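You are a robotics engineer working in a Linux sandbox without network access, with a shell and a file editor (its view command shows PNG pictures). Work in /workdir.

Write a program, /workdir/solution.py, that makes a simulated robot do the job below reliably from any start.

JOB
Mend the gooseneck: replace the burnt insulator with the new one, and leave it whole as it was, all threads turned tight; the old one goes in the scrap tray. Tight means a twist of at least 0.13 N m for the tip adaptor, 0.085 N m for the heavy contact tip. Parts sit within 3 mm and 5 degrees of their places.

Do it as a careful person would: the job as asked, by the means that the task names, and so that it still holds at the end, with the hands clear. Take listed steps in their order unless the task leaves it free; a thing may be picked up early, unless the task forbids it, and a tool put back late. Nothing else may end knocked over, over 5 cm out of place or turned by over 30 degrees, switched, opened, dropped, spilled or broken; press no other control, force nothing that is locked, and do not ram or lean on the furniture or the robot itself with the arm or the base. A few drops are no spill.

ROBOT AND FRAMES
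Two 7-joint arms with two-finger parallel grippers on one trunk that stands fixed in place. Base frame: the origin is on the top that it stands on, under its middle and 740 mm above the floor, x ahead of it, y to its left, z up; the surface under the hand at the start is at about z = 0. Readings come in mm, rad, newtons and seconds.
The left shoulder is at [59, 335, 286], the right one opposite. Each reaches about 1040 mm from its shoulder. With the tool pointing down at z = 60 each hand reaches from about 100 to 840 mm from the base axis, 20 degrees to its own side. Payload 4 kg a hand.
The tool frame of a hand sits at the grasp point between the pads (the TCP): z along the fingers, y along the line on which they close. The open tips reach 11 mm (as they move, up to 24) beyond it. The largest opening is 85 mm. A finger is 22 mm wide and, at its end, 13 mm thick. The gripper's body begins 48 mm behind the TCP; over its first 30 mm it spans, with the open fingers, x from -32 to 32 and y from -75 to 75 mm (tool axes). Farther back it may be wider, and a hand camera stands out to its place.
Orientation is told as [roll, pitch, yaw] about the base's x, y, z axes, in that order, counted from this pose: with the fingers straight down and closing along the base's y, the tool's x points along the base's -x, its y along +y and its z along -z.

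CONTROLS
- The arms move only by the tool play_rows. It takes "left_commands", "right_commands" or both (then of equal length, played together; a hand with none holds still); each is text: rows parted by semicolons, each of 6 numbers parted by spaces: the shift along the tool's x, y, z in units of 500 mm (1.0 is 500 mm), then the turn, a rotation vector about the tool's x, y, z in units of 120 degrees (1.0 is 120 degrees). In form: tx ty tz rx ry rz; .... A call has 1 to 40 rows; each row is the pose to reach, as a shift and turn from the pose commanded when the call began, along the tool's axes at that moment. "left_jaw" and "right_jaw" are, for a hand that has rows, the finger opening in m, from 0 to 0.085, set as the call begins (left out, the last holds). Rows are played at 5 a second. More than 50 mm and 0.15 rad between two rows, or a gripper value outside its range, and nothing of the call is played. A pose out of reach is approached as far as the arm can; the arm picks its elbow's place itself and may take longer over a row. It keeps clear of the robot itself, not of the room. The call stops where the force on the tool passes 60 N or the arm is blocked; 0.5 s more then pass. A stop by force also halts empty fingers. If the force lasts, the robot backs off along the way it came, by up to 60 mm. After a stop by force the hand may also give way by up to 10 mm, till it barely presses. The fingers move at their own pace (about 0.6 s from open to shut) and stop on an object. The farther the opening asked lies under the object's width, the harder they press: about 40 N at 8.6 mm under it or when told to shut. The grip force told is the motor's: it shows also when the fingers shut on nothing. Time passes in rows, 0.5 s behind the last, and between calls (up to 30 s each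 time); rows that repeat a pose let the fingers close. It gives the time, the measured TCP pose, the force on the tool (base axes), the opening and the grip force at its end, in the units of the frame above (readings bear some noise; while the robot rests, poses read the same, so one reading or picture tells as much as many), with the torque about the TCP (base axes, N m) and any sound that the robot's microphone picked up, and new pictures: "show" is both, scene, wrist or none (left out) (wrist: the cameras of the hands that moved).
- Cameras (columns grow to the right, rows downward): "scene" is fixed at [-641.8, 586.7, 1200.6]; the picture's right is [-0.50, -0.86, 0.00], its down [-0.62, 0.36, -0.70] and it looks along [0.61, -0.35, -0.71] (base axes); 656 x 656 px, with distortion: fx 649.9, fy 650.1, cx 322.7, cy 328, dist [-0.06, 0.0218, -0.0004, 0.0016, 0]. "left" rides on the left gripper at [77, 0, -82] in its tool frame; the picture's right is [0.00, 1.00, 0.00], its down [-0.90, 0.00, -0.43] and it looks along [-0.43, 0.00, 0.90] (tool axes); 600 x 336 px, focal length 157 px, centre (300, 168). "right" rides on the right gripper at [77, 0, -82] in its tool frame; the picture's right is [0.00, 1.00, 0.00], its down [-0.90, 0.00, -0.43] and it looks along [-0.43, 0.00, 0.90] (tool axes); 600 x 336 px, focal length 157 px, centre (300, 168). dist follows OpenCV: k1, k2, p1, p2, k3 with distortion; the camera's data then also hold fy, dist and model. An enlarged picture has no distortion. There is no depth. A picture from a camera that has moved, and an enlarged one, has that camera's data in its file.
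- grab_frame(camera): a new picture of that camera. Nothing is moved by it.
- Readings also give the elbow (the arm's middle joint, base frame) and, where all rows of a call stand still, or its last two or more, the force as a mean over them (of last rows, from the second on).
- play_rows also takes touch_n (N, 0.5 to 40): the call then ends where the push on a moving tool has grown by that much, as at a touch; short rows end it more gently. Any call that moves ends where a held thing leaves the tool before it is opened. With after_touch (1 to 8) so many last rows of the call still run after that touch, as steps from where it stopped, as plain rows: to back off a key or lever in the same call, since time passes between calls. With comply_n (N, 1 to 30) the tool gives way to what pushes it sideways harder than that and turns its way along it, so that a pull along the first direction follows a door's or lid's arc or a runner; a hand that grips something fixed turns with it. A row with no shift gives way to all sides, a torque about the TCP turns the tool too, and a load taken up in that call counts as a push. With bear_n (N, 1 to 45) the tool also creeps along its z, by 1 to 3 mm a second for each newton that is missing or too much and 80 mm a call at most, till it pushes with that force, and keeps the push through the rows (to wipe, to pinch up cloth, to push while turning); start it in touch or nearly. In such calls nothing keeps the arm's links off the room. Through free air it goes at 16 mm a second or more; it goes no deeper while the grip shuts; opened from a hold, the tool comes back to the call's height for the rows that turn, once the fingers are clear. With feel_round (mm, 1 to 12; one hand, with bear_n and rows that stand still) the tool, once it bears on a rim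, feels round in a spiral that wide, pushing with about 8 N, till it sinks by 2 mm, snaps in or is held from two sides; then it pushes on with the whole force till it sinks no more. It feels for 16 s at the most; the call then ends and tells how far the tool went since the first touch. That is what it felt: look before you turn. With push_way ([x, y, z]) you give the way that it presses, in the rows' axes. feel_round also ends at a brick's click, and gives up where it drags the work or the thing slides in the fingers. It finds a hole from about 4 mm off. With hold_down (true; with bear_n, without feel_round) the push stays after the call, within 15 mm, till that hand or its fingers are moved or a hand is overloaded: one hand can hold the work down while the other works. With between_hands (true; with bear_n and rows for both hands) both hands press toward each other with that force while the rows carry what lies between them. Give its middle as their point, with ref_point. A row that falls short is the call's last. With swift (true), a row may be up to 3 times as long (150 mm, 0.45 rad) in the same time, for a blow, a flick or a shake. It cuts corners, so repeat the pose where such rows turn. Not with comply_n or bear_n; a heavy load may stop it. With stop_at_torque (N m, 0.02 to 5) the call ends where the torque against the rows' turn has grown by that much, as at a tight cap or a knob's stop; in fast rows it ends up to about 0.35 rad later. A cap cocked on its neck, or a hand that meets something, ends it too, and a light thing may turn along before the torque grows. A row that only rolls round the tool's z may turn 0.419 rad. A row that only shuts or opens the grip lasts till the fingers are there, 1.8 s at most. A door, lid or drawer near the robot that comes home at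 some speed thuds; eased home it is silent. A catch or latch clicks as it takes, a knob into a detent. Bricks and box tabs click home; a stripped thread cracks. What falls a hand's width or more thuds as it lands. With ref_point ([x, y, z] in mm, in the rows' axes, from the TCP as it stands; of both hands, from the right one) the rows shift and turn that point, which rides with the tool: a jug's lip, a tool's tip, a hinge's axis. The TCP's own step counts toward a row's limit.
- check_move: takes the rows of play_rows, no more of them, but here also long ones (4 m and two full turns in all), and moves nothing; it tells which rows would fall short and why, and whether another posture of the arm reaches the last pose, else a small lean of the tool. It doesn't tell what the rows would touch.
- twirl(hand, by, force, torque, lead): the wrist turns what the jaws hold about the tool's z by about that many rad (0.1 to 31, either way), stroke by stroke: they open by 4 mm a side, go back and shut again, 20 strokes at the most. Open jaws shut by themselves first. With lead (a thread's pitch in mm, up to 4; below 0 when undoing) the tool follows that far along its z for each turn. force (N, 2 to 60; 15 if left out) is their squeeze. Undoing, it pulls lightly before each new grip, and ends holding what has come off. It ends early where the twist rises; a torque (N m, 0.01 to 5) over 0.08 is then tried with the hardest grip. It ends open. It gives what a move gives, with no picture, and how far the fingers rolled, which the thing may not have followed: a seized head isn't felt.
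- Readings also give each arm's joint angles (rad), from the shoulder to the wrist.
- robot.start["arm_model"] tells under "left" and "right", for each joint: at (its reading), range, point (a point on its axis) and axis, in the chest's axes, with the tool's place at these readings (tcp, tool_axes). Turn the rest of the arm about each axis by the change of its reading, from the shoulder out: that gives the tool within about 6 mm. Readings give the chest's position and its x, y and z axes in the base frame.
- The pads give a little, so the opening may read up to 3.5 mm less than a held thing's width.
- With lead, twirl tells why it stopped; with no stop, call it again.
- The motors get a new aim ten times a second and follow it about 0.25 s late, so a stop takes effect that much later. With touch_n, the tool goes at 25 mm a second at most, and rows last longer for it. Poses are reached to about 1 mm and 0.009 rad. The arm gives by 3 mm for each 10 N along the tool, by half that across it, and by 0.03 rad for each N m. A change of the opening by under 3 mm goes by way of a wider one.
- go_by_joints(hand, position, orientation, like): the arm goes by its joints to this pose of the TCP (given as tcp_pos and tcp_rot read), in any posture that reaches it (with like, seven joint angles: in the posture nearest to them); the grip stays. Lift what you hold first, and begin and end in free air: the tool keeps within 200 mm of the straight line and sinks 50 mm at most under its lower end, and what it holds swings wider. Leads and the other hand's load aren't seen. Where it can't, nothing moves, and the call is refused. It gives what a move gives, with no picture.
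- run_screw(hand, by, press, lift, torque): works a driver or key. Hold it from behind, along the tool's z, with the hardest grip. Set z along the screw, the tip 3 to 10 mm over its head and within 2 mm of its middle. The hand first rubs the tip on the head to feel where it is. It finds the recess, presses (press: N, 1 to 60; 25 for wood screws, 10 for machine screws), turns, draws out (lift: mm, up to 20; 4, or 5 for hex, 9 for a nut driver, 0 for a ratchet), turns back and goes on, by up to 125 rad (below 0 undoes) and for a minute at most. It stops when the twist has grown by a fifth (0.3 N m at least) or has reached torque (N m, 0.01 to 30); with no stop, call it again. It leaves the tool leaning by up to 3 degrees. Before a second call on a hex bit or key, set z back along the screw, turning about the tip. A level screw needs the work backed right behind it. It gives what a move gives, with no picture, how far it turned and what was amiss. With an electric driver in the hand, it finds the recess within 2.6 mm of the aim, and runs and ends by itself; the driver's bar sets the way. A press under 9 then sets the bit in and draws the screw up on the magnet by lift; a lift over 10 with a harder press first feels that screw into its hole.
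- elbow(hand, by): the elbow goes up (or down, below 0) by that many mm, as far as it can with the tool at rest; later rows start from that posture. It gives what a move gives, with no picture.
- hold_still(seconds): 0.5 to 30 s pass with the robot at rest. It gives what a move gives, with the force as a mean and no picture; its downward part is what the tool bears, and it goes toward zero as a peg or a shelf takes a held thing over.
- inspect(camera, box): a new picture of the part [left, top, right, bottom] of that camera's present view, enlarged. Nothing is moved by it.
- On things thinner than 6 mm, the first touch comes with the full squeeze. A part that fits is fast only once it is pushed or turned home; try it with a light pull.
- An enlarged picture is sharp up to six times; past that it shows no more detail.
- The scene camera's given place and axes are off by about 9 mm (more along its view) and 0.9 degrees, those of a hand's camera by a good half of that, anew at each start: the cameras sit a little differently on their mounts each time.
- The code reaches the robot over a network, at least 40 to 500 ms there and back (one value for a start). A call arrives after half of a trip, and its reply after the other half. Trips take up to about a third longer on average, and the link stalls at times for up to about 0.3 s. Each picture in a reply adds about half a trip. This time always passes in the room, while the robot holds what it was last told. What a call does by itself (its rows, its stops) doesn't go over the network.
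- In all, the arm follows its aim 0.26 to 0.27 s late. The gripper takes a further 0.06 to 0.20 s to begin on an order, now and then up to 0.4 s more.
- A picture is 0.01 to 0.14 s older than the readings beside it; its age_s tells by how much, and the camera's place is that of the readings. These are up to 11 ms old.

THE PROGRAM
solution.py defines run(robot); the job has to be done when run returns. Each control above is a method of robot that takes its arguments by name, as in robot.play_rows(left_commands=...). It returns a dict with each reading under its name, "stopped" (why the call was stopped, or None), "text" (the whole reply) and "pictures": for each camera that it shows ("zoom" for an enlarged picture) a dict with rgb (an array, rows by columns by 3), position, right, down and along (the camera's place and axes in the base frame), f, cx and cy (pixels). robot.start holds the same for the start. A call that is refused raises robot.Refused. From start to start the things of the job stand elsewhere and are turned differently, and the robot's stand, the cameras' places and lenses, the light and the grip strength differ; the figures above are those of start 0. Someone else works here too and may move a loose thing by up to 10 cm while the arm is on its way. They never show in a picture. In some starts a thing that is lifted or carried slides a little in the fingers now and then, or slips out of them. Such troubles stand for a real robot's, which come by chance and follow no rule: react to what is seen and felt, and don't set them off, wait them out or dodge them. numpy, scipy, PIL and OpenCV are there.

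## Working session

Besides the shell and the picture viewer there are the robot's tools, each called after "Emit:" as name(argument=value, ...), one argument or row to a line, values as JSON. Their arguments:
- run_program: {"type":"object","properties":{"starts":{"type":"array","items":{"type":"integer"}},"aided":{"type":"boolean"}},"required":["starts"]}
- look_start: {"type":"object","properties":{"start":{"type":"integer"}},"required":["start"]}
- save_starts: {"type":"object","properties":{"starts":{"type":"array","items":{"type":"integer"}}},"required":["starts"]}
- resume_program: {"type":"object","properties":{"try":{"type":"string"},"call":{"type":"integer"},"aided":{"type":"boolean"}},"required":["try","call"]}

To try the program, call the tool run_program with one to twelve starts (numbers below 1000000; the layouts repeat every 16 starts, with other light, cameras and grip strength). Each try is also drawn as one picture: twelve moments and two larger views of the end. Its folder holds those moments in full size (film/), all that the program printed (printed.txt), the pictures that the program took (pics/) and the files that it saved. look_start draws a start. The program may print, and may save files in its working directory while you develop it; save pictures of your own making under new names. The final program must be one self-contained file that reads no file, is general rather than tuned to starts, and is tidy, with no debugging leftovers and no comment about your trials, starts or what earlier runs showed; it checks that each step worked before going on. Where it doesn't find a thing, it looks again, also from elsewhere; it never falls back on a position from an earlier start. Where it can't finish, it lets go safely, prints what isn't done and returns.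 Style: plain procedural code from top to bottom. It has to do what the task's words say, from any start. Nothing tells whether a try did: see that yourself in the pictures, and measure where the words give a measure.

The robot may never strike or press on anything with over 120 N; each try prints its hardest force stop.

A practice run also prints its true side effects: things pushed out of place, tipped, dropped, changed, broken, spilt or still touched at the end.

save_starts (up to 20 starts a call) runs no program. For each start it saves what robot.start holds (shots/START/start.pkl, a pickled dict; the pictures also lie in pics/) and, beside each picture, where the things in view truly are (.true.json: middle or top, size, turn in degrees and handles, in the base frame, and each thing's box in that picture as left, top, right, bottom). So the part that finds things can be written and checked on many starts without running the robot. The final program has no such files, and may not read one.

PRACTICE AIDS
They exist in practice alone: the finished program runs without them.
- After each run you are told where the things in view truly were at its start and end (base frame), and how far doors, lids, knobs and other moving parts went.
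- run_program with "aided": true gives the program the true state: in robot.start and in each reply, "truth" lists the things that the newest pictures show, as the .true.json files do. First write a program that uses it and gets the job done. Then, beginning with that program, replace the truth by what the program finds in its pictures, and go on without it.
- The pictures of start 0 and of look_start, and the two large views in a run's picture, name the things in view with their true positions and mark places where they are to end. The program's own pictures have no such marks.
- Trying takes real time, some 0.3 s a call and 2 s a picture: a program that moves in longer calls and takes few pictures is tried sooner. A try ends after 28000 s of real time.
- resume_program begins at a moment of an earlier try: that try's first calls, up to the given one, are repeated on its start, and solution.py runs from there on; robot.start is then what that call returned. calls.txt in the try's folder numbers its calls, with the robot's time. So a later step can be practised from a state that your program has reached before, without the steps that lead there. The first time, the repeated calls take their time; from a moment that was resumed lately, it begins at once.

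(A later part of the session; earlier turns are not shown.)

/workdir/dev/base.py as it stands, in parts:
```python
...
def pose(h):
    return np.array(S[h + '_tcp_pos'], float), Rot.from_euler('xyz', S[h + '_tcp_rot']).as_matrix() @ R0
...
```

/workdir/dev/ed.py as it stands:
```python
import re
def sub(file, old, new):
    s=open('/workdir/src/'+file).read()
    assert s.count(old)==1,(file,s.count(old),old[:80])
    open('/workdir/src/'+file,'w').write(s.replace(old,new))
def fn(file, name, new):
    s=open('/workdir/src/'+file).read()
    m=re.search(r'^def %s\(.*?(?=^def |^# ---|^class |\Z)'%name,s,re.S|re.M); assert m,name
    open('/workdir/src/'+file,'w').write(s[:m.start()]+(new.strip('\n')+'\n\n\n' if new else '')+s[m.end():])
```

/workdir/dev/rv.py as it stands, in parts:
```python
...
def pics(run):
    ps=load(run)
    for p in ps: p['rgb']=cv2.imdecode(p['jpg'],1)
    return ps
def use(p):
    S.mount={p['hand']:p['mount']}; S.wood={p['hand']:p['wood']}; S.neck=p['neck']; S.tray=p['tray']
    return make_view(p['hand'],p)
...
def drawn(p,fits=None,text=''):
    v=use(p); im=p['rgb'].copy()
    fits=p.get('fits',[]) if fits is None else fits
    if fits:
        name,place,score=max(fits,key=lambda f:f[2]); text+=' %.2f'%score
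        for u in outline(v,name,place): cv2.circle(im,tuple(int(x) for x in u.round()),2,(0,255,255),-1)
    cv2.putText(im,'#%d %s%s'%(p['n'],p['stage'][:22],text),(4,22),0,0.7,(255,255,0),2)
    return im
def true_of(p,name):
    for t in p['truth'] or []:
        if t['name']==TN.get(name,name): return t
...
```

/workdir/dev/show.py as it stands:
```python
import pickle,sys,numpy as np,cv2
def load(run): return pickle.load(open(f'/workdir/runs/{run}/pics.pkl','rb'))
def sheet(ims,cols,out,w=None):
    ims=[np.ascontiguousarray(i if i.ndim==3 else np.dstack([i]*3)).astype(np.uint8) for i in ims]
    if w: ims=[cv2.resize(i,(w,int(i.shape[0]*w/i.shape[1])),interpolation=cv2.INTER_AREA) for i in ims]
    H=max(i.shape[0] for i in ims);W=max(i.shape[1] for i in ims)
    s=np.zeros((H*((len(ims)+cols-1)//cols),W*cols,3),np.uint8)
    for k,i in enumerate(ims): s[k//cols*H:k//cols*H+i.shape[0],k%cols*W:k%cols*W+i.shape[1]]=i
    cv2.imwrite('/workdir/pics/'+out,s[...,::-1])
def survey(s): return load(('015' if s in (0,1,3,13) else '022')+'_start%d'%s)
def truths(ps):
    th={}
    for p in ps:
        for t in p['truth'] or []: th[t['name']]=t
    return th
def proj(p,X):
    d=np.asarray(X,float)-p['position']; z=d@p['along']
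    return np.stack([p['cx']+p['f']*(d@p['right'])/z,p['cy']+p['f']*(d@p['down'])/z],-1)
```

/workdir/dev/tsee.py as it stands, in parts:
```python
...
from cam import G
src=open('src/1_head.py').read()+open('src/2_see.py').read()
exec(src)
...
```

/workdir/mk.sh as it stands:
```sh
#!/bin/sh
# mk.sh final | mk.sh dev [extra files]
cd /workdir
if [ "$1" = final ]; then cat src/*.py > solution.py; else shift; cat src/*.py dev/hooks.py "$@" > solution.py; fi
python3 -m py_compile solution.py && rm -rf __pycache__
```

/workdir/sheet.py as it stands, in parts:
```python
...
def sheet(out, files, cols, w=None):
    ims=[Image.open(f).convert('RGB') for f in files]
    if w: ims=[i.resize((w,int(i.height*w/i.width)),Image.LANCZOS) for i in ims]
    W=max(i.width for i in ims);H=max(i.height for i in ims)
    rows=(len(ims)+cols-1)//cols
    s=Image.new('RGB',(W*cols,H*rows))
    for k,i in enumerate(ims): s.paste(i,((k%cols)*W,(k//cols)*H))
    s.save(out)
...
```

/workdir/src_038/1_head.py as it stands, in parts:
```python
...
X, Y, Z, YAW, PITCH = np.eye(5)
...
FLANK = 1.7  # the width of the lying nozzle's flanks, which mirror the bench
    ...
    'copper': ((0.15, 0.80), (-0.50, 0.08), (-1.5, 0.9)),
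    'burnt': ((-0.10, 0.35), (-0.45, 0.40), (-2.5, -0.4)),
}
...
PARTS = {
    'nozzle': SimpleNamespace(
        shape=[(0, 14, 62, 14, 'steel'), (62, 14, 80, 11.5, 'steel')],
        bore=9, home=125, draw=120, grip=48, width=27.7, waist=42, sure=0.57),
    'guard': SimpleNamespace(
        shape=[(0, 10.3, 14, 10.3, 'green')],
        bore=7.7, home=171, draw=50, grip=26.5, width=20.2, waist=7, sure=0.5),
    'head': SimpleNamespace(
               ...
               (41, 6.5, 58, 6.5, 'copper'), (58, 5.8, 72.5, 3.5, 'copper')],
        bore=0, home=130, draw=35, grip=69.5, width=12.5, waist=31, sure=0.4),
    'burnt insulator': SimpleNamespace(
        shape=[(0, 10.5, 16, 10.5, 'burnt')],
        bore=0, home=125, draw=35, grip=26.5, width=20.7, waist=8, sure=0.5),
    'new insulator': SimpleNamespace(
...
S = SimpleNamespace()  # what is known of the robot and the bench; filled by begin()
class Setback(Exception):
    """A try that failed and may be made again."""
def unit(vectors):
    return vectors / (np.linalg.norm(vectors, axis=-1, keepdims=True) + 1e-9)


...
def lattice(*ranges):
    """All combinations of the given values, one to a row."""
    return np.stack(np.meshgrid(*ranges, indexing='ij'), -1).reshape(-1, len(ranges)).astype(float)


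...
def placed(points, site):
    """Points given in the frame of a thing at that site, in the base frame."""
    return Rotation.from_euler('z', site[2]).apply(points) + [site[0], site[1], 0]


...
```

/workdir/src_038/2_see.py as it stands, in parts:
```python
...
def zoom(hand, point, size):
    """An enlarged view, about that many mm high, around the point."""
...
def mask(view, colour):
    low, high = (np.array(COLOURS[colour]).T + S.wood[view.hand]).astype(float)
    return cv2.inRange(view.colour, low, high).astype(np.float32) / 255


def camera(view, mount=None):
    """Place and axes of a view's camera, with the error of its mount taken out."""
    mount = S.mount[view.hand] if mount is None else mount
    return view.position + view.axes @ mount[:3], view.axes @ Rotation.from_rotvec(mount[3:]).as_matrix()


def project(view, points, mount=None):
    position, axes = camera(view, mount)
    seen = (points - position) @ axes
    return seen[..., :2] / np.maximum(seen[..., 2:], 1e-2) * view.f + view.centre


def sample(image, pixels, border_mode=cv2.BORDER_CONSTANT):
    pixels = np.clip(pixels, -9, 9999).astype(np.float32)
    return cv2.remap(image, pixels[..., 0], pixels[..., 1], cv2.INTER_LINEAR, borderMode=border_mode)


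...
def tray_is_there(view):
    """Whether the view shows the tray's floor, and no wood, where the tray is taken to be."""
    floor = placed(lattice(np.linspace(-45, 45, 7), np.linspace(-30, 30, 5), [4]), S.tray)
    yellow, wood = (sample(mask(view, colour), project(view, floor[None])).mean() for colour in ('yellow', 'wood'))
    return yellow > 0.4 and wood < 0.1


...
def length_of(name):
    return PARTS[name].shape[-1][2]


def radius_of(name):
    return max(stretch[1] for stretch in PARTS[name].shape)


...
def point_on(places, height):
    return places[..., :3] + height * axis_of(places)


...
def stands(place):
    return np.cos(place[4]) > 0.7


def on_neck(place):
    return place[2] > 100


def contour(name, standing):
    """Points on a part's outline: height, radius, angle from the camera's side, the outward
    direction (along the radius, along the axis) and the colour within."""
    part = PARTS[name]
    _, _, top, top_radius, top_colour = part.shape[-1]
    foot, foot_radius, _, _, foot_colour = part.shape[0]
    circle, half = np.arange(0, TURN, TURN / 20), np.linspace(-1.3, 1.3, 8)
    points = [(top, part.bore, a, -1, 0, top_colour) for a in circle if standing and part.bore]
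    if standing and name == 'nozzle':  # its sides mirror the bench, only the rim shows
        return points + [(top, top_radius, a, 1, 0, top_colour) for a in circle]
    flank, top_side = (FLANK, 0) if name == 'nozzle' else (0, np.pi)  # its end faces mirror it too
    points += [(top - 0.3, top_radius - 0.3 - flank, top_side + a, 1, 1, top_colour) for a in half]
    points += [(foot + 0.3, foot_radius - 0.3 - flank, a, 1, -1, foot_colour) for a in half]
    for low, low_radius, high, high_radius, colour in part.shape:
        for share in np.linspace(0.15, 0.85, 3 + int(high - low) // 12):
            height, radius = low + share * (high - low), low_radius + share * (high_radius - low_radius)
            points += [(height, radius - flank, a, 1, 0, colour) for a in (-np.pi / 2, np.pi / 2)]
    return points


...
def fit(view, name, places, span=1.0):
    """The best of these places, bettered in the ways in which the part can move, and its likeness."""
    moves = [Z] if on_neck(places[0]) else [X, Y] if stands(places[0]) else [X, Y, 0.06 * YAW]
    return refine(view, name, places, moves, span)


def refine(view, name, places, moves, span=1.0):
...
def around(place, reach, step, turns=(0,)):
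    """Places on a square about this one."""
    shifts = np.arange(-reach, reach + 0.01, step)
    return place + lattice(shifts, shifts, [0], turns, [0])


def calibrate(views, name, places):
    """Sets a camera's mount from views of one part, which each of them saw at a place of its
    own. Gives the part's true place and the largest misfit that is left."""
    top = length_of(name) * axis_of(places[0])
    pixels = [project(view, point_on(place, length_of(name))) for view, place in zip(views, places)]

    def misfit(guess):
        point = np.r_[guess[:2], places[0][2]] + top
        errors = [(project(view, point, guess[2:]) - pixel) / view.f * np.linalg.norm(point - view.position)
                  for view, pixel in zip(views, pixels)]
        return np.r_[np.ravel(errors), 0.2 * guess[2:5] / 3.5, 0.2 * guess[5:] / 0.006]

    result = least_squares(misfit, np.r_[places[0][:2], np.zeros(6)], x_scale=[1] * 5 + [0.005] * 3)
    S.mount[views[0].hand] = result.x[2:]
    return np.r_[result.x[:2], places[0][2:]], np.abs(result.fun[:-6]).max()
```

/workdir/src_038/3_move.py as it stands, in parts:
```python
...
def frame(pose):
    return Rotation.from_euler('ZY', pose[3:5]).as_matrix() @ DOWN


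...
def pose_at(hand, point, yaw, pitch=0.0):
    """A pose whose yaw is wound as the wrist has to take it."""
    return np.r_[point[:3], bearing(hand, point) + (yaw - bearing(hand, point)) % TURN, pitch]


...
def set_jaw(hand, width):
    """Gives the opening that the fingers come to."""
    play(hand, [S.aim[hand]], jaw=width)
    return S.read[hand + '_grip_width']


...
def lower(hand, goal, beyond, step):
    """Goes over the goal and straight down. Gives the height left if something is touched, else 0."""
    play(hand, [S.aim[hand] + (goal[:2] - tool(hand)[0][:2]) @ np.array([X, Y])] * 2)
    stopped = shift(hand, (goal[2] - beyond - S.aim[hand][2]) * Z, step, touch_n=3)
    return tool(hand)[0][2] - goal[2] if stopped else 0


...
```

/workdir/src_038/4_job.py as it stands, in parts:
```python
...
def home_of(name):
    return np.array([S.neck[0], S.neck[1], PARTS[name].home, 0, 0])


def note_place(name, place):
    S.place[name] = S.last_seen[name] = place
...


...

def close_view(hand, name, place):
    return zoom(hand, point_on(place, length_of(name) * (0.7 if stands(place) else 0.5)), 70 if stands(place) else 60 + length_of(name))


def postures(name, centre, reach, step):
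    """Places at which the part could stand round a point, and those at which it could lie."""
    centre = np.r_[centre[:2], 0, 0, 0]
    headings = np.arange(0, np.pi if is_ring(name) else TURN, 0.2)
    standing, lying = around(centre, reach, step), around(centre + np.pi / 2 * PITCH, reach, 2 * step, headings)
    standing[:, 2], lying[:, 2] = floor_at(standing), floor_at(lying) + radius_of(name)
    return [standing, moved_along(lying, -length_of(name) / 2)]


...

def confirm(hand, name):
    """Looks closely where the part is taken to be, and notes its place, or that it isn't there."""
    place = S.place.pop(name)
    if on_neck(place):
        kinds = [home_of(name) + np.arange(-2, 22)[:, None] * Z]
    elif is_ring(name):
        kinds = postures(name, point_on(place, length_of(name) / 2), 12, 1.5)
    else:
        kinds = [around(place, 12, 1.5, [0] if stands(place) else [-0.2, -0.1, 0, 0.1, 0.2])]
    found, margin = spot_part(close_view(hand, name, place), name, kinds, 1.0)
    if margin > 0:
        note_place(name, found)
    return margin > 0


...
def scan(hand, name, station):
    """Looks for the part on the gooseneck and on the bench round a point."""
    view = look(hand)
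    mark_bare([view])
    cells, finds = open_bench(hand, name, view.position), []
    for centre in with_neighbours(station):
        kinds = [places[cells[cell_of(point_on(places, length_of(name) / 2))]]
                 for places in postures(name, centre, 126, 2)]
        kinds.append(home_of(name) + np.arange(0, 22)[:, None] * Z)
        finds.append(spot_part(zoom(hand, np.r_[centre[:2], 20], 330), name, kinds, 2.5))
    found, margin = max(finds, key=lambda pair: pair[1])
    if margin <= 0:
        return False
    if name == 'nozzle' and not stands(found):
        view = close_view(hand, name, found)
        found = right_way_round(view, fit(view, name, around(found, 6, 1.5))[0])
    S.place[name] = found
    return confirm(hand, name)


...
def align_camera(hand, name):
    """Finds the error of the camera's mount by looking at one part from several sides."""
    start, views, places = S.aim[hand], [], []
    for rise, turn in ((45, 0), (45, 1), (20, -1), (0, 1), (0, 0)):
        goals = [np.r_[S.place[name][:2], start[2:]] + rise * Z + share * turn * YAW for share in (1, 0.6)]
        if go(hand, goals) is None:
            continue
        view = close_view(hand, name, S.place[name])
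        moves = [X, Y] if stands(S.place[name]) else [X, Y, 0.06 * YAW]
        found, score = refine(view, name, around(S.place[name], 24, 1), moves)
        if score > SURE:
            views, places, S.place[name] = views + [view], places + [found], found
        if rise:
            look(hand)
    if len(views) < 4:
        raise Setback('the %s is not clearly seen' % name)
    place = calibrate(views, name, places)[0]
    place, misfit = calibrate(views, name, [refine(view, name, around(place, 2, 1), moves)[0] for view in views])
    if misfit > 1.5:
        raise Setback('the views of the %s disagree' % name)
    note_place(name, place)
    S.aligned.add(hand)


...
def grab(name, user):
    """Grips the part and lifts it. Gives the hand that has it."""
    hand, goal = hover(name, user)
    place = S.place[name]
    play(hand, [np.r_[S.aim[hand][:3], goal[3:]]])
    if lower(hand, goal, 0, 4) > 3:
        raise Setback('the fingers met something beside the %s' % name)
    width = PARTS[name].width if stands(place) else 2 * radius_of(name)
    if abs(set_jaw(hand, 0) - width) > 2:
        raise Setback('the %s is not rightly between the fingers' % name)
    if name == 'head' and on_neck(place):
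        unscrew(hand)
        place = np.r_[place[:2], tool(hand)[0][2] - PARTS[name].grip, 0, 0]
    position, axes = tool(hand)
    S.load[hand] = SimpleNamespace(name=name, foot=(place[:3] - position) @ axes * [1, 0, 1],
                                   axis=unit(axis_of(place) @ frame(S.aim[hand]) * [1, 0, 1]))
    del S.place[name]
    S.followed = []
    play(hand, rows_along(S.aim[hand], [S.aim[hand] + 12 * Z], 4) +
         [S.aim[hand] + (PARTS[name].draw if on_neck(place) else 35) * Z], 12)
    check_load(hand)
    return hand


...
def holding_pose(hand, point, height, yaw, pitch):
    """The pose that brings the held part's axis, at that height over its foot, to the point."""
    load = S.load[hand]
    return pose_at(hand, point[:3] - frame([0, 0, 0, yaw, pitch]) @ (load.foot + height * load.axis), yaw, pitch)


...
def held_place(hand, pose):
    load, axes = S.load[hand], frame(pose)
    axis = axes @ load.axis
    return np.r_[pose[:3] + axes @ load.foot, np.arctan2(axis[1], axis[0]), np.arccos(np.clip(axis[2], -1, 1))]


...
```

```bash
cd /workdir && python3 - <<'E'
exec(open('dev/ed.py').read())
sub('1_head.py',"""    'burnt': ((-0.10""","""    'glint': ((-0.12, 0.80), (-0.50, 0.35), (-1.5, 1.5)),
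    'burnt': ((-0.10""")
sub('2_see.py',"""    flank, top_side = (FLANK""","""    if standing and name == 'head':  # the tip's end face may shine
        top_colour = 'glint'
    flank, top_side = (FLANK""")
E
cat > /tmp/t.py <<'E'
__name__='x'; exec(open('/workdir/dev/rv.py').read())
import os
def sight_line(view,name,place): return np.r_[unit(point_on(place,length_of(name))-camera(view)[0]),0,0]
def locate(view,name,place,reach):
    sight=sight_line(view,name,place)
    moves=[X,Y,3*sight]+([] if stands(place) else [0.06*YAW])
    found,score=refine(view,name,np.vstack([around(place+d*sight,reach,1) for d in (-7,0,7)]),moves)
    sight=sight_line(view,name,found)
    return found+(place[2]-found[2])/sight[2]*sight,score
for run in sorted(os.listdir('runs')):
    if not run.startswith(('031','034','035','032')) or run in('034_start4',): continue
    al=pics(run)
    ps=[p for p in al if p['stage'].startswith('align_camera') and p.get('fits') and p['fits'][0][0]=='nozzle'][:5]
    hand=ps[0]['hand']; views=[use(p) for p in ps]; S.mount={hand:np.zeros(6)}
    t=np.array(true_of(ps[0],'nozzle')['centre'])
    f=[locate(v,'nozzle',p['fits'][0][1],5) for v,p in zip(views,ps)]
    place,mis=calibrate(views,'nozzle',[x[0] for x in f]); one=(S.mount[hand].copy(),place)
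    f2=[locate(v,'nozzle',place,2) for v in views]
    place,mis2=calibrate(views,'nozzle',[x[0] for x in f2])
    two=(S.mount[hand].copy(),place)
    later=[p for p in al if p['hand']==hand and p['n']>ps[-1]['n'] and p.get('fits') and p['f']>400]
    old=(later[0]['mount'],later[0]['neck']); res={0:[],1:[],2:[]}
    for p in later:
        name,pl,sc=max(p['fits'],key=lambda f:f[2]); tt=true_of(p,name)
        if sc<0.4 or tt is None or not stands(pl): continue
        for k,(m,xy) in enumerate((old,one,two)):
            v=use(p); S.mount={hand:m}
            if on_neck(pl): q,s=fit(v,name,np.r_[xy[:2],pl[2:]]+np.arange(-4,8)[:,None]*Z)
            else: q,s=fit(v,name,around(pl,3,1))
            e=point_on(q,length_of(name)/2 if name!='head' else 52.5)-tt['centre']
            res[k].append((s,on_neck(pl),*e))
    st=lambda r,xy:'%s sc %.2f dz %.1f xy %.1f'%((xy[:2]-t[:2]).round(1),r[:,0].min(),np.abs(r[r[:,1]>0,4]).max(),np.linalg.norm(r[r[:,1]==0,2:4],axis=1).max())
    print(run[2:],'%.2f>%.2f'%(min(p['fits'][0][2] for p in ps),min(x[1] for x in f)),'mis %.1f %.1f'%(mis,mis2),*['| '+st(np.array(res[k]),z[1]) for k,z in enumerate((old,one,two))],flush=True)
E
python3 /tmp/t.py
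```

```text
1_start0 0.85>0.86 mis 0.1 0.2 | [-0.4 -0.7] sc 0.51 dz 1.5 xy 1.2 | [-0.3 -0.8] sc 0.50 dz 1.8 xy 1.2 | [-0.4 -0.7] sc 0.52 dz 1.5 xy 1.2
1_start12 0.55>0.84 mis 0.2 0.2 | [-0.9  0.4] sc 0.54 dz 1.5 xy 1.0 | [-1.   0.4] sc 0.54 dz 1.2 xy 1.0 | [-1.   0.5] sc 0.53 dz 1.2 xy 1.2
1_start2 0.78>0.79 mis 0.1 0.1 | [-0.4 -0.9] sc 0.56 dz 1.0 xy 1.6 | [-0.4 -0.8] sc 0.56 dz 0.8 xy 1.6 | [-0.4 -0.9] sc 0.56 dz 1.0 xy 1.6
1_start40 0.78>0.78 mis 0.1 0.1 | [-0.1  1.2] sc 0.53 dz 1.2 xy 2.8 | [-0.   1.2] sc 0.51 dz 1.5 xy 3.0 | [-0.1  1.1] sc 0.52 dz 1.5 xy 2.8
1_start41 0.49>0.68 mis 0.1 0.1 | [ 0.8 -1.2] sc 0.51 dz 3.2 xy 1.6 | [ 0.1 -0.7] sc 0.54 dz 1.0 xy 1.3 | [ 0.1 -0.5] sc 0.50 dz 1.0 xy 1.0
1_start42 0.80>0.86 mis 0.1 0.2 | [-0.4 -0.2] sc 0.57 dz 1.0 xy 1.1 | [-0.5 -0.2] sc 0.58 dz 1.0 xy 1.2 | [-0.4 -0.3] sc 0.57 dz 1.0 xy 1.2
1_start43 0.62>0.87 mis 0.2 0.2 | [-0.9  0.2] sc 0.52 dz 1.0 xy 1.3 | [-0.8  0.3] sc 0.52 dz 1.2 xy 1.3 | [-0.8  0.3] sc 0.51 dz 1.0 xy 1.5
1_start44 0.40>0.43 mis 0.5 0.5 | [ 0.6 -0.7] sc 0.54 dz 2.8 xy 1.5 | [ 0.7 -0.5] sc 0.51 dz 5.8 xy 2.0 | [ 0.7 -0.6] sc 0.52 dz 6.0 xy 2.2
1_start45 0.87>0.87 mis 0.1 0.1 | [ 0.4 -0.5] sc 0.54 dz 2.2 xy 1.3 | [ 0.4 -0.5] sc 0.53 dz 2.2 xy 1.3 | [ 0.5 -0.6] sc 0.53 dz 2.0 xy 1.3
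1_start46 0.81>0.81 mis 0.2 0.1 | [0.5 0.4] sc 0.51 dz 1.5 xy 1.5 | [0.7 0.4] sc 0.47 dz 1.8 xy 1.5 | [0.5 0.4] sc 0.51 dz 1.5 xy 1.3
1_start47 0.43>0.82 mis 0.2 0.2 | [0.  0.5] sc 0.52 dz 1.5 xy 0.9 | [0.1 0.6] sc 0.52 dz 1.5 xy 0.9 | [0.1 0.6] sc 0.51 dz 1.5 xy 0.9
1_start48 0.51>0.79 mis 0.2 0.2 | [-0.6 -0.4] sc 0.50 dz 1.0 xy 1.1 | [-0.5 -0.4] sc 0.52 dz 1.0 xy 1.1 | [-0.6 -0.4] sc 0.51 dz 1.0 xy 1.1
2_start1 0.55>0.68 mis 0.2 0.2 | [-0.3  0.5] sc 0.64 dz 0.8 xy 0.8 | [-0.3  0.6] sc 0.62 dz 1.0 xy 0.7 | [-0.4  0.5] sc 0.62 dz 0.8 xy 0.8
2_start10 0.72>0.82 mis 0.2 0.1 | [ 0.1 -0.5] sc 0.56 dz 1.5 xy 0.8 | [-0.  -0.5] sc 0.57 dz 1.2 xy 0.8 | [ 0.1 -0.6] sc 0.56 dz 1.5 xy 0.8
2_start13 0.86>0.86 mis 0.1 0.2 | [-0.4 -0.7] sc 0.63 dz 1.0 xy 1.1 | [-0.4 -0.8] sc 0.62 dz 1.0 xy 0.9 | [-0.4 -0.8] sc 0.62 dz 1.2 xy 0.9
2_start3 0.69>0.85 mis 0.2 0.2 | [ 0.3 -0.3] sc 0.50 dz 2.5 xy 1.0 | [ 0.4 -0.5] sc 0.45 dz 3.0 xy 1.3 | [ 0.5 -0.4] sc 0.51 dz 3.0 xy 1.3
2_start5 0.55>0.88 mis 0.2 0.1 | [-0.6  0.3] sc 0.51 dz 1.2 xy 1.2 | [-0.3  0.4] sc 0.49 dz 1.0 xy 1.1 | [-0.3  0.4] sc 0.51 dz 1.0 xy 0.9
2_start6 0.47>0.54 mis 0.1 0.1 | [-0.5 -0.4] sc 0.55 dz 1.5 xy 1.7 | [-0.6 -0.3] sc 0.56 dz 1.2 xy 1.5 | [-0.5 -0.3] sc 0.55 dz 1.5 xy 1.6
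2_start7 0.82>0.88 mis 0.2 0.2 | [-0.7  0.8] sc 0.54 dz 1.8 xy 1.5 | [-0.7  0.8] sc 0.56 dz 1.2 xy 1.6 | [-0.6  0.7] sc 0.54 dz 1.2 xy 1.5
2_start9 0.52>0.81 mis 0.2 0.3 | [ 0.9 -0.2] sc 0.54 dz 2.2 xy 3.1 | [ 0.9 -0.3] sc 0.54 dz 2.0 xy 2.8 | [ 0.9 -0.2] sc 0.54 dz 2.2 xy 3.1
4_start0 0.85>0.86 mis 0.1 0.2 | [-0.4 -0.8] sc 0.70 dz 0.8 xy 0.9 | [-0.3 -0.7] sc 0.65 dz 0.8 xy 1.1 | [-0.4 -0.7] sc 0.63 dz 0.8 xy 0.9
4_start10 0.72>0.83 mis 0.2 0.3 | [-0.1 -0.5] sc 0.64 dz 1.0 xy 0.8 | [-0.1 -0.4] sc 0.64 dz 1.0 xy 0.8 | [-0.1 -0.5] sc 0.64 dz 1.0 xy 0.8
4_start15 0.63>0.86 mis 0.1 0.2 | [-0.4  0.6] sc 0.52 dz 1.0 xy 1.3 | [-0.4  0.9] sc 0.47 dz 0.5 xy 1.5 | [-0.5  0.8] sc 0.50 dz 0.8 xy 1.3
4_start3 0.70>0.85 mis 0.2 0.2 | [ 0.3 -0.2] sc 0.53 dz 2.0 xy 1.1 | [ 0.2 -0.3] sc 0.52 dz 2.0 xy 1.1 | [ 0.3 -0.4] sc 0.52 dz 1.8 xy 1.1
4_start8 0.75>0.76 mis 0.1 0.2 | [0.  0.5] sc 0.73 dz 0.8 xy 1.0 | [0.1 0.5] sc 0.74 dz 0.5 xy 1.0 | [0.1 0.5] sc 0.73 dz 0.5 xy 1.0
5_start1 0.54>0.68 mis 0.2 0.2 | [-0.3  0.7] sc 0.55 dz 0.8 xy 1.6 | [-0.4  0.7] sc 0.54 dz 1.0 xy 1.6 | [-0.3  0.7] sc 0.55 dz 0.8 xy 1.6
5_start10 0.77>0.84 mis 0.2 0.2 | [-0.2 -0.3] sc 0.59 dz 1.2 xy 1.1 | [-0.1 -0.3] sc 0.60 dz 1.0 xy 1.2 | [-0.  -0.3] sc 0.60 dz 1.0 xy 1.1
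5_start11 0.64>0.87 mis 0.1 0.2 | [-0.5  0.8] sc 0.54 dz 0.8 xy 1.3 | [-0.4  0.9] sc 0.54 dz 1.0 xy 1.5 | [-0.5  0.9] sc 0.54 dz 1.0 xy 1.6
5_start13 0.85>0.85 mis 0.2 0.2 | [-0.6 -0.5] sc 0.56 dz 0.8 xy 1.1 | [-0.4 -0.5] sc 0.56 dz 1.2 xy 1.1 | [-0.6 -0.5] sc 0.50 dz 1.0 xy 1.2
5_start14 0.59>0.87 mis 0.3 0.3 | [-0.7  0.1] sc 0.54 dz 1.5 xy 1.5 | [-0.6  0.1] sc 0.55 dz 1.5 xy 1.5 | [-0.8  0.2] sc 0.54 dz 1.5 xy 1.6
5_start4 0.88>0.88 mis 0.1 0.2 | [-0.5  0.6] sc 0.49 dz 1.5 xy 1.6 | [-0.5  0.5] sc 0.49 dz 1.0 xy 1.6 | [-0.5  0.6] sc 0.49 dz 1.5 xy 1.6
5_start5 0.54>0.88 mis 0.2 0.2 | [-0.4  0.5] sc 0.43 dz 0.8 xy 1.2 | [-0.3  0.6] sc 0.44 dz 0.8 xy 1.1 | [-0.2  0.5] sc 0.47 dz 0.5 xy 1.1
5_start6 0.61>0.67 mis 0.3 0.3 | [-0.5 -0.5] sc 0.56 dz 1.5 xy 1.2 | [-0.6 -0.5] sc 0.56 dz 1.5 xy 1.2 | [-0.5 -0.4] sc 0.56 dz 1.5 xy 1.2
5_start7 0.83>0.88 mis 0.2 0.1 | [-0.9  0.9] sc 0.54 dz 2.0 xy 1.5 | [-0.8  0.8] sc 0.54 dz 1.8 xy 1.5 | [-0.8  0.8] sc 0.56 dz 1.8 xy 1.2
5_start9 0.52>0.81 mis 0.2 0.2 | [ 0.7 -0.4] sc 0.55 dz 1.2 xy 1.5 | [ 0.7 -0.3] sc 0.53 dz 1.2 xy 1.5 | [ 0.7 -0.3] sc 0.55 dz 1.2 xy 1.5
```

```bash
cd /workdir && cat > /tmp/u.py <<'E'
src=open('/tmp/t.py').read().split('for run in sorted')[0]; exec(src)
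ims=[]
for run in ('031_start44','032_start6'):
    al=pics(run)
    ps=[p for p in al if p['stage'].startswith('align_camera') and p.get('fits') and p['fits'][0][0]=='nozzle'][:5]
    for p in ps:
        v=use(p); f=locate(v,'nozzle',p['fits'][0][1],5)
        ims.append(drawn(p,[('nozzle',*f)]))
sheet(ims,5,'v.png',w=400)
E
python3 /tmp/u.py
```

```text
(no output)
```

View /workdir/pics/v.png

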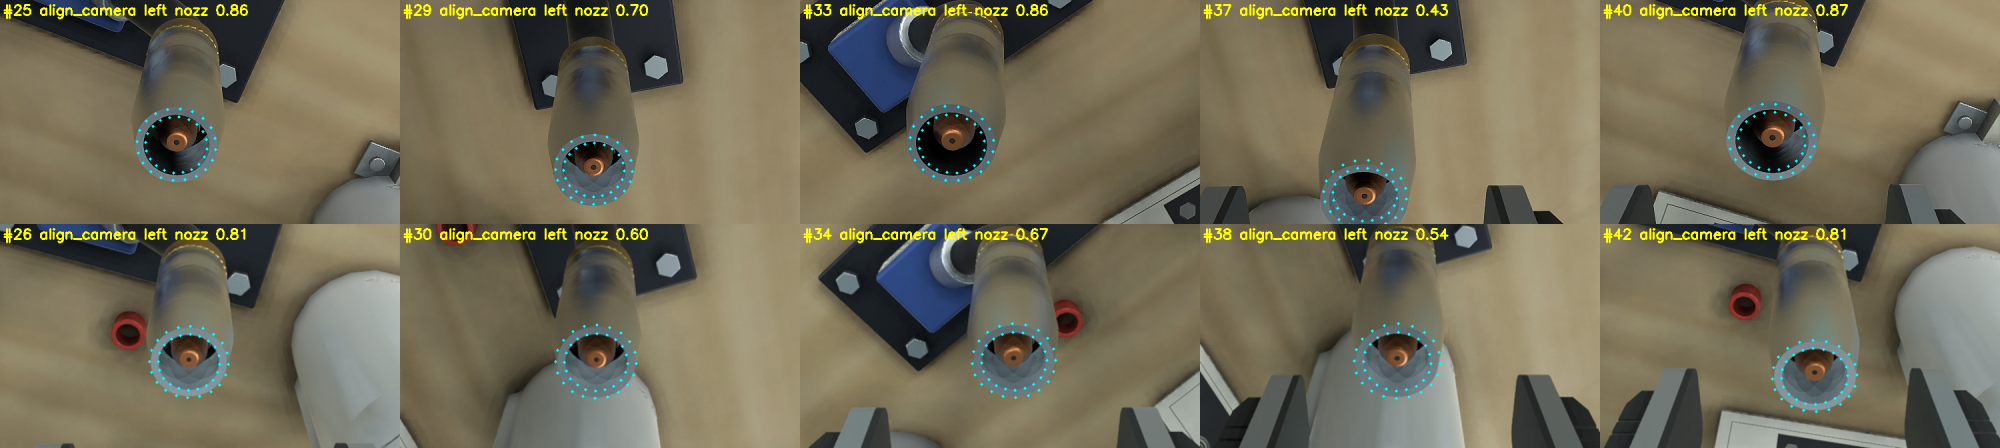

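```bash
cd /workdir && python3 - <<'E'
exec(open('dev/ed.py').read())
fn('4_job.py','close_view','''
def close_view(hand, name, place):
    if stands(place):
        return zoom(hand, point_on(place, 0.85 * length_of(name)), 70)
    return zoom(hand, point_on(place, 0.5 * length_of(name)), 60 + length_of(name))
''')
sub('2_see.py','''def calibrate(views, name, places):''','''def sight_line(view, name, place):
    return np.r_[unit(point_on(place, length_of(name)) - camera(view)[0]), 0, 0]


def locate(view, name, place, reach):
    """The part's place and likeness in a view whose camera may be nearer or farther than it seems."""
    sight = sight_line(view, name, place)
    places = np.vstack([around(place + depth * sight, reach, 1) for depth in (-7, 0, 7)])
    found, score = refine(view, name, places, [X, Y, 3 * sight] + [0.06 * YAW] * (not stands(place)))
    sight = sight_line(view, name, found)
    return found + (place[2] - found[2]) / sight[2] * sight, score


def calibrate(views, name, places):''')
sub('4_job.py','''        moves = [X, Y] if stands(S.place[name]) else [X, Y, 0.06 * YAW]
        found, score = refine(view, name, around(S.place[name], 24, 1), moves)
''','''        found, score = locate(view, name, S.place[name], 24)
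''')
sub('4_job.py','''    place = calibrate(views, name, places)[0]
    place, misfit = calibrate(views, name, [refine(view, name, around(place, 2, 1), moves)[0] for view in views])
''','''    place = calibrate(views, name, places)[0]
    place, misfit = calibrate(views, name, [locate(view, name, place, 2)[0] for view in views])
''')
sub('4_job.py','''def confirm(hand, name):
    """Looks closely where the part is taken to be, and notes its place, or that it isn't there."""''','''def confirm(hand, name, leeway=0.1):
    """Looks closely where the part is taken to be, and notes its place, or that it isn't there.
    Where the part is expected, a poorer likeness by that leeway will do."""''')
sub('4_job.py','''    if margin > 0:
        note_place(name, found)
    return margin > 0
''','''    if margin > -leeway:
        note_place(name, found)
    return name in S.place
''')
sub('4_job.py','''    S.place[name] = found
    return confirm(hand, name)''','''    S.place[name] = found
    return confirm(hand, name, 0)''')
sub('1_head.py','waist=42, sure=0.57','waist=42, sure=0.61')
sub('1_head.py','waist=7, sure=0.5','waist=7, sure=0.55')
sub('1_head.py','waist=31, sure=0.4','waist=31, sure=0.46')
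s=open('src/1_head.py').read().replace('waist=8, sure=0.5)','waist=8, sure=0.55)'); open('src/1_head.py','w').write(s)
E
cat > /tmp/w.py <<'E'
__name__='x'; exec(open('/workdir/dev/rv.py').read())
import pickle,collections
ps=pickle.load(open('/tmp/close.pkl','rb'))
res=collections.defaultdict(list)
for p in ps:
    name,pl,sc=max(p['fits'],key=lambda f:f[2]); t=true_of(p,name)
    p['rgb']=cv2.imdecode(p['jpg'],1); v=use(p)
    if name=='head': sc=fit(v,name,pl[None])[1]
    res[name,on_neck(pl),stands(pl)].append(sc); del p['rgb']
for k,v in sorted(res.items()): print(k,len(v),np.sort(v)[:6],np.median(v))
E
python3 /tmp/w.py
```

```text
('burnt insulator', np.False_, np.True_) 37 [0.72 0.83 0.84 0.84 0.86 0.86] 0.94695807
('burnt insulator', np.True_, np.True_) 35 [0.61 0.86 0.88 0.88 0.88 0.89] 0.9421032
('guard', np.False_, np.False_) 5 [0.75 0.78 0.84 0.86 0.87] 0.83748347
('guard', np.False_, np.True_) 71 [0.77 0.79 0.8  0.85 0.87 0.87] 0.9078246
('guard', np.True_, np.True_) 73 [0.43 0.53 0.54 0.56 0.56 0.57] 0.695067
('head', np.False_, np.False_) 14 [0.64 0.65 0.65 0.65 0.69 0.69] 0.7027197
('head', np.False_, np.True_) 79 [0.48 0.52 0.54 0.56 0.58 0.59] 0.6514025
('head', np.True_, np.True_) 174 [0.46 0.49 0.49 0.49 0.5  0.5 ] 0.5928857
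('new insulator', np.False_, np.False_) 4 [0.94 0.96 0.96 0.97] 0.9616882
('new insulator', np.False_, np.True_) 69 [0.91 0.92 0.94 0.94 0.94 0.94] 0.961773
('new insulator', np.True_, np.True_) 32 [0.64 0.75 0.78 0.81 0.81 0.82] 0.8954524
('nozzle', np.False_, np.False_) 5 [0.65 0.7  0.7  0.71 0.84] 0.7049168
('nozzle', np.False_, np.True_) 80 [0.62 0.63 0.63 0.66 0.69 0.69] 0.85431314
('nozzle', np.True_, np.True_) 72 [0.53 0.56 0.67 0.69 0.69 0.71] 0.8745779
```

```bash
cd /workdir && cat > /tmp/w.py <<'E'
__name__='x'; exec(open('/workdir/dev/rv.py').read())
import pickle,collections
ps=pickle.load(open('/tmp/close.pkl','rb'))
res=collections.defaultdict(list)
for i,p in enumerate(ps):
    name,pl,sc=max(p['fits'],key=lambda f:f[2]); t=true_of(p,name)
    p['rgb']=cv2.imdecode(p['jpg'],1); v=use(p)
    if on_neck(pl):
        for o in {'burnt insulator':['head','new insulator'],'new insulator':['head'],'head':['guard','nozzle'],'guard':['nozzle']}.get(name,[]):
            res['neck',name,o].append(fit(v,o,home_of(o)+np.arange(-2,22)[:,None]*Z)[1])
    elif i%3==0 and stands(pl):
        for o in ('head','nozzle'):
            if o!=name: res['bench',name,o].append(fit(v,o,around(pl,12,1.5))[1])
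    del p['rgb']
for k,v in sorted(res.items()): print(k,len(v),np.sort(v)[-4:],np.median(v))
E
python3 /tmp/w.py; awk 'length>110{print FILENAME": "FNR": "length}' src/*.py
```

```text
('bench', 'burnt insulator', 'head') 11 [0.13 0.14 0.15 0.25] 0.12906928
('bench', 'burnt insulator', 'nozzle') 11 [0.06 0.1  0.11 0.14] 0.0
('bench', 'guard', 'head') 26 [0.14 0.15 0.16 0.16] 0.0641203
('bench', 'guard', 'nozzle') 26 [0.1  0.11 0.13 0.13] 0.08467808
('bench', 'head', 'nozzle') 29 [0.19 0.19 0.2  0.2 ] 0.17109132
('bench', 'new insulator', 'head') 27 [0.27 0.29 0.3  0.31] 0.080804735
('bench', 'new insulator', 'nozzle') 27 [0.12 0.12 0.14 0.14] 0.09907279
('bench', 'nozzle', 'head') 23 [0.14 0.15 0.15 0.16] 0.111564614
('neck', 'burnt insulator', 'head') 35 [0.12 0.12 0.12 0.14] 0.1038718
('neck', 'burnt insulator', 'new insulator') 35 [0.02 0.03 0.13 0.15] 0.001758952
('neck', 'guard', 'nozzle') 73 [0.13 0.14 0.15 0.16] 0.042583775
('neck', 'head', 'guard') 174 [0.   0.   0.07 0.07] 0.0
('neck', 'head', 'nozzle') 174 [0.18 0.19 0.19 0.21] 0.05385907
('neck', 'new insulator', 'head') 32 [0.09 0.1  0.11 0.12] 0.08378284
src/2_see.py: 127: 115
src/4_job.py: 31: 112
src/4_job.py: 333: 113
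src/4_job.py: 343: 111
```

```bash
cd /workdir && grep -n "refine _ head" runs/034_start3/log.txt | cut -c1-150 | head -12; python3 - <<'E'
exec(open('dev/ed.py').read())
sub('2_see.py','''    floor = placed(lattice(np.linspace(-45, 45, 7), np.linspace(-30, 30, 5), [4]), S.tray)
    yellow, wood = (sample(mask(view, colour), project(view, floor[None])).mean() for colour in ('yellow', 'wood'))
    return yellow > 0.4 and wood < 0.1''','''    floor = placed(lattice(np.linspace(-45, 45, 7), np.linspace(-30, 30, 5), [4]), S.tray)
    pixels = project(view, floor[None])
    return sample(mask(view, 'yellow'), pixels).mean() > 0.4 and sample(mask(view, 'wood'), pixels).mean() < 0.1''')
sub('2_see.py','''    return sample(mask(view, 'yellow'), pixels).mean() > 0.4 and sample(mask(view, 'wood'), pixels).mean() < 0.1''','''    yellow, wood = (sample(mask(view, colour), pixels).mean() for colour in ('yellow', 'wood'))
    return yellow > 0.4 and wood < 0.1''')
sub('4_job.py','''    return zoom(hand, point_on(place, 0.5''','''    return zoom(hand, point_on(place, 0.5''')
sub('4_job.py','''    standing, lying = around(centre, reach, step), around(centre + np.pi / 2 * PITCH, reach, 2 * step, headings)
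''','''    standing = around(centre, reach, step)
    lying = around(centre + np.pi / 2 * PITCH, reach, 2 * step, headings)
''')
sub('4_job.py','''    return pose_at(hand, point[:3] - frame([0, 0, 0, yaw, pitch]) @ (load.foot + height * load.axis), yaw, pitch)
''','''    offset = frame([0, 0, 0, yaw, pitch]) @ (load.foot + height * load.axis)
    return pose_at(hand, point[:3] - offset, yaw, pitch)
''')
sub('4_job.py','''    axis = axes @ load.axis
    return np.r_[pose[:3] + axes @ load.foot, np.arctan2(axis[1], axis[0]), np.arccos(np.clip(axis[2], -1, 1))]
''','''    x, y, z = axes @ load.axis
    return np.r_[pose[:3] + axes @ load.foot, np.arctan2(y, x), np.arccos(np.clip(z, -1, 1))]
''')
sub('4_job.py','''    if lower(hand, goal, 0, 4) > 3:
        raise Setback('the fingers met something beside the %s' % name)
    width = PARTS[name].width if stands(place) else 2 * radius_of(name)
    if abs(set_jaw(hand, 0) - width) > 2:
        raise Setback('the %s is not rightly between the fingers' % name)
''','''    width = PARTS[name].width if stands(place) else 2 * radius_of(name)
    if lower(hand, goal, 0, 4) > 3 or abs(set_jaw(hand, 0) - width) > 2:
        if not on_neck(place):  # it may stand or lie otherwise than it seemed
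            del S.place[name]
        raise Setback('the fingers do not get round the %s' % name)
''')
E
awk 'length>110{print FILENAME": "FNR": "length}' src/*.py
cat > /tmp/f.py <<'E'

FAULTS = {0: [('new insulator','neck'), ('head','bench')], 9: [('nozzle','bench'),('guard','neck')], 10: [('head','neck'),('burnt insulator','bench')], 1: [('nozzle','neck')], 13: [('guard','bench'),('new insulator','neck')]}
E
./mk.sh dev dev/starts.py /tmp/f.py dev/drop.py
```

```text
94: 142.1 #83   = refine _ head _ [1] 1.0 -> 0.69 mid [210.28 291.76 182.5 ] [0. 0.] T([210.0, 292.0, 182.0] tilt 0 yaw -135.0 @83)
108: 165.0 #95    = refine _ head _ [1] 1.0 -> 0.57 mid [210.28 291.76 182.75] [0. 0.] T([210.0, 292.0, 182.0] tilt 0 yaw -105.0 @95)
156: 281.0 #139     = refine _ head _ [2] 1.0 -> 0.04 mid [ 94.   141.75  52.5 ] [0. 0.] T([40.0, 163.0, 9.0] tilt 91 yaw -117.0 @139)
166: 288.8 #145     = refine _ head _ [2] 2.5 -> 0.29 mid [ 55.   171.25  52.5 ] [0. 0.] T([40.0, 163.0, 9.0] tilt 91 yaw -117.0 @145)
167: 288.8 #145     = refine _ head _ [3] 2.5 -> 0.79 mid [ 39.99 161.81   9.2 ] [2.68 1.57] T([40.0, 163.0, 9.0] tilt 91 yaw -117.0 @145)
168: 288.8 #145     = refine _ head _ [1] 2.5 -> 0.00 mid [210.28 291.76 174.  ] [0. 0.] T([40.0, 163.0, 9.0] tilt 91 yaw -117.0 @145)
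169: 288.8 #146     = refine _ head _ [3] 1.0 -> 0.74 mid [ 40.24 161.81   9.2 ] [2.68 1.57] T([40.0, 163.0, 9.0] tilt 91 yaw -117.0 @146)
174: 302.3 #151    = refine _ head _ [3] 1.0 -> 0.68 mid [ 42.38 161.34   9.2 ] [2.69 1.57] T([40.0, 163.0, 9.0] tilt 91 yaw -117.0 @151)
192: 333.6 #165     = refine _ head _ [2] 1.0 -> 0.56 mid [214.25 -60.75  52.5 ] [-0.34  0.  ] T([215.0, -60.0, 52.0] tilt 0 yaw 38.0 @165)
196: 340.3 #168    = refine _ head _ [2] 1.0 -> 0.58 mid [214.5 -60.   52.5] [-0.34  0.  ] T([215.0, -60.0, 52.0] tilt 0 yaw 38.0 @168)
212: 364.3 #181     = refine _ head _ [2] 1.0 -> 0.60 mid [110.5  132.75  52.5 ] [-2.46  0.  ] T([110.0, 133.0, 52.0] tilt 0 yaw 39.0 @181)
335: 510.4 #285    = refine _ head _ [2] 1.0 -> 0.61 mid [110.5 132.5  52.5] [-2.46  0.  ] T([110.0, 133.0, 52.0] tilt 0 yaw 39.0 @285)
```

Emit:
run_program(
  starts=[5,0,9,10,1,13],
  aided=true,
)

```text
start 5: the program ran to its end; ended at 504 s after 279 calls; force stops 0; side effects: none; picture: runs/039_start5/film.png
truly, at the start (base frame, mm): insulator middle [306.0, -204.0, 8.0], turned -3.0 degrees; heavy contact tip middle [203.0, -285.0, 182.0], turned -45.0 degrees; push-on nozzle middle [203.0, -285.0, 165.0], turned -45.0 degrees; scrap top [518.0, -395.0, 4.0], turned -16.0 degrees; leaflet middle [371.0, 20.0, 133.0], turned -40.0 degrees; inlet guide middle [337.0, -547.0, 20.0], turned -47.0 degrees; scrap tray middle [518.0, -395.0, 13.0], turned -16.0 degrees; grooved drive roll middle [493.0, -221.0, 10.0], turned -51.0 degrees
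truly, at the end (base frame, mm): spatter guard middle [203.0, -286.0, 178.0], turned -168.0 degrees; heavy contact tip middle [203.0, -285.0, 182.0], turned -111.0 degrees; push-on nozzle middle [203.0, -285.0, 165.0], turned -48.0 degrees; burnt insulator middle [515.0, -399.0, 12.0], turned 14.0 degrees; scrap top [518.0, -395.0, 4.0], turned -16.0 degrees; leaflet middle [371.0, 20.0, 133.0], turned -40.0 degrees
The gooseneck is mended.

start 0: the program ran to its end; ended at 1341 s after 1651 calls; force stops 0; side effects: tr insulator on the floor; picture: runs/039_start0/film.png
truly, at the start (base frame, mm): insulator middle [153.0, 58.0, 8.0], turned -95.0 degrees; push-on nozzle middle [42.0, 155.0, 165.0], turned -90.0 degrees; scrap top [82.0, -179.0, 4.0], turned -124.0 degrees; leaflet middle [272.0, 398.0, 133.0], turned -78.0 degrees
truly, at the end (base frame, mm): gas diffuser middle [185.0, -70.0, 32.0], turned 165.0 degrees; spatter guard middle [276.0, 86.0, 7.0], turned -140.0 degrees; tip adaptor middle [185.0, -70.0, 20.0], turned 165.0 degrees; heavy contact tip middle [185.0, -70.0, 52.0], turned 166.0 degrees; push-on nozzle middle [-74.0, 155.0, 40.0], turned -137.0 degrees; burnt insulator middle [89.0, -186.0, 12.0], turned -55.0 degrees; scrap top [82.0, -179.0, 4.0], turned -124.0 degrees; inlet guide middle [-48.0, -125.0, 20.0], turned -92.0 degrees; scrap tray middle [82.0, -179.0, 13.0], turned -124.0 degrees
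Setback: the head slipped out of the fingers
Setback: the new insulator slipped out of the fingers
Setback: the new insulator is not to be seen
Setback: the new insulator is not to be seen
Setback: the new insulator is not to be seen
Setback: the new insulator is not to be seen
Setback: the new insulator is not to be seen
Setback: the new insulator is not to be seen
Not done: put on the new insulator; set in the adaptor with diffuser and tip; turn the threads tight; put on the spatter guard; push on the nozzle.

start 9: the program ran to its end; ended at 587 s after 330 calls; force stops 0; side effects: none; picture: runs/039_start9/film.png
truly, at the start (base frame, mm): insulator middle [64.0, -121.0, 8.0], turned -170.0 degrees; push-on nozzle middle [158.0, -155.0, 165.0], turned 90.0 degrees; scrap top [96.0, 177.0, 4.0], turned 56.0 degrees; inlet guide middle [248.0, 125.0, 20.0], turned 88.0 degrees
truly, at the end (base frame, mm): insulator middle [158.0, -155.0, 133.0], turned -179.0 degrees; gas diffuser middle [158.0, -155.0, 162.0], turned 109.0 degrees; spatter guard middle [158.0, -156.0, 178.0], turned 108.0 degrees; tip adaptor middle [158.0, -155.0, 150.0], turned 109.0 degrees; heavy contact tip middle [158.0, -155.0, 182.0], turned 88.0 degrees; push-on nozzle middle [158.0, -155.0, 165.0], turned 138.0 degrees; burnt insulator middle [92.0, 178.0, 12.0], turned 31.0 degrees; scrap top [96.0, 177.0, 4.0], turned 56.0 degrees; scrap tray middle [96.0, 177.0, 13.0], turned 56.0 degrees; inlet guide middle [248.0, 125.0, 20.0], turned 88.0 degrees
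Setback: the nozzle slipped out of the fingers
Setback: the guard slipped out of the fingers
The gooseneck is mended.

start 10: the program ran to its end; ended at 1099 s after 690 calls; force stops 0; side effects: tr burnt was dropped, not set down; picture: runs/039_start10/film.png
truly, at the start (base frame, mm): insulator middle [31.0, 159.0, 8.0], turned -153.0 degrees; heavy contact tip middle [210.0, 292.0, 182.0], turned -135.0 degrees; push-on nozzle middle [210.0, 292.0, 165.0], turned -135.0 degrees; scrap top [142.0, 45.0, 4.0], turned -135.0 degrees; leaflet middle [555.0, 228.0, 133.0], turned -142.0 degrees; grooved drive roll middle [274.0, 2.0, 10.0], turned -141.0 degrees; scrap tray middle [142.0, 45.0, 13.0], turned -135.0 degrees
truly, at the end (base frame, mm): insulator middle [210.0, 292.0, 133.0], turned -149.0 degrees; spatter guard middle [210.0, 154.0, 7.0], turned -137.0 degrees; push-on nozzle middle [310.0, 242.0, 40.0], turned -105.0 degrees; burnt insulator middle [174.0, 38.0, 12.0], turned 39.0 degrees; scrap top [142.0, 45.0, 4.0], turned -135.0 degrees
Setback: the burnt insulator slipped out of the fingers
Setback: the head slipped out of the fingers
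Setback: no hand can get at the head
Setback: the head is not to be seen
Setback: no hand can get at the head
Setback: the head is not to be seen
Setback: no hand can get at the head
Setback: the head is not to be seen
Not done: set in the adaptor with diffuser and tip; turn the threads tight; put on the spatter guard; push on the nozzle.

start 1: the program ran to its end; ended at 786 s after 460 calls; force stops 0; side effects: none; picture: runs/039_start1/film.png
truly, at the start (base frame, mm): insulator middle [190.0, -135.0, 8.0], turned 34.0 degrees; push-on nozzle middle [108.0, -205.0, 165.0], turned 90.0 degrees; scrap top [72.0, 135.0, 4.0], turned 103.0 degrees; inlet guide middle [198.0, 75.0, 20.0], turned 88.0 degrees
truly, at the end (base frame, mm): insulator middle [108.0, -205.0, 133.0], turned 42.0 degrees; gas diffuser middle [108.0, -205.0, 162.0], turned 81.0 degrees; spatter guard middle [108.0, -204.0, 178.0], turned 90.0 degrees; tip adaptor middle [108.0, -205.0, 150.0], turned 81.0 degrees; heavy contact tip middle [108.0, -205.0, 182.0], turned 58.0 degrees; push-on nozzle middle [108.0, -205.0, 165.0], turned -9.0 degrees; burnt insulator middle [70.0, 140.0, 12.0], turned 27.0 degrees; scrap top [72.0, 135.0, 4.0], turned 103.0 degrees; scrap tray middle [72.0, 135.0, 13.0], turned 103.0 degrees; inlet guide middle [198.0, 75.0, 20.0], turned 88.0 degrees
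Setback: the nozzle slipped out of the fingers
The gooseneck is mended.

start 13: the program ran to its end; ended at 714 s after 506 calls; force stops 0; side effects: none; picture: runs/039_start13/film.png
truly, at the start (base frame, mm): insulator middle [241.0, -220.0, 8.0], turned 135.0 degrees; heavy contact tip middle [203.0, -285.0, 182.0], turned -45.0 degrees; push-on nozzle middle [203.0, -285.0, 165.0], turned -45.0 degrees; scrap top [424.0, -359.0, 4.0], turned -40.0 degrees; leaflet middle [251.0, 27.0, 133.0], turned -42.0 degrees; inlet guide middle [337.0, -547.0, 20.0], turned -47.0 degrees; grooved drive roll middle [493.0, -221.0, 10.0], turned -51.0 degrees; scrap tray middle [424.0, -359.0, 13.0], turned -40.0 degrees
truly, at the end (base frame, mm): insulator middle [241.0, -220.0, 8.0], turned 135.0 degrees; gas diffuser middle [203.0, -285.0, 162.0], turned -45.0 degrees; spatter guard middle [353.0, -323.0, 7.0], turned 39.0 degrees; tip adaptor middle [203.0, -285.0, 150.0], turned -45.0 degrees; heavy contact tip middle [203.0, -285.0, 182.0], turned -45.0 degrees; push-on nozzle middle [186.0, -105.0, 40.0], turned 178.0 degrees; burnt insulator middle [203.0, -285.0, 133.0], turned -45.0 degrees; scrap top [424.0, -359.0, 4.0], turned -40.0 degrees; leaflet middle [251.0, 27.0, 133.0], turned -42.0 degrees
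Setback: the guard slipped out of the fingers
Setback: no hand can get at the guard
Setback: the guard is not to be seen
Setback: no hand can get at the guard
Setback: the guard is not to be seen
Setback: no hand can get at the guard
Setback: the guard is not to be seen
Not done: take off the spatter guard; loosen the tip adaptor; unscrew the adaptor with diffuser and tip; put the burnt insulator in the scrap tray; put on the new insulator; set in the adaptor with diffuser and tip; turn the threads tight; put on the spatter guard; push on the nozzle.
```

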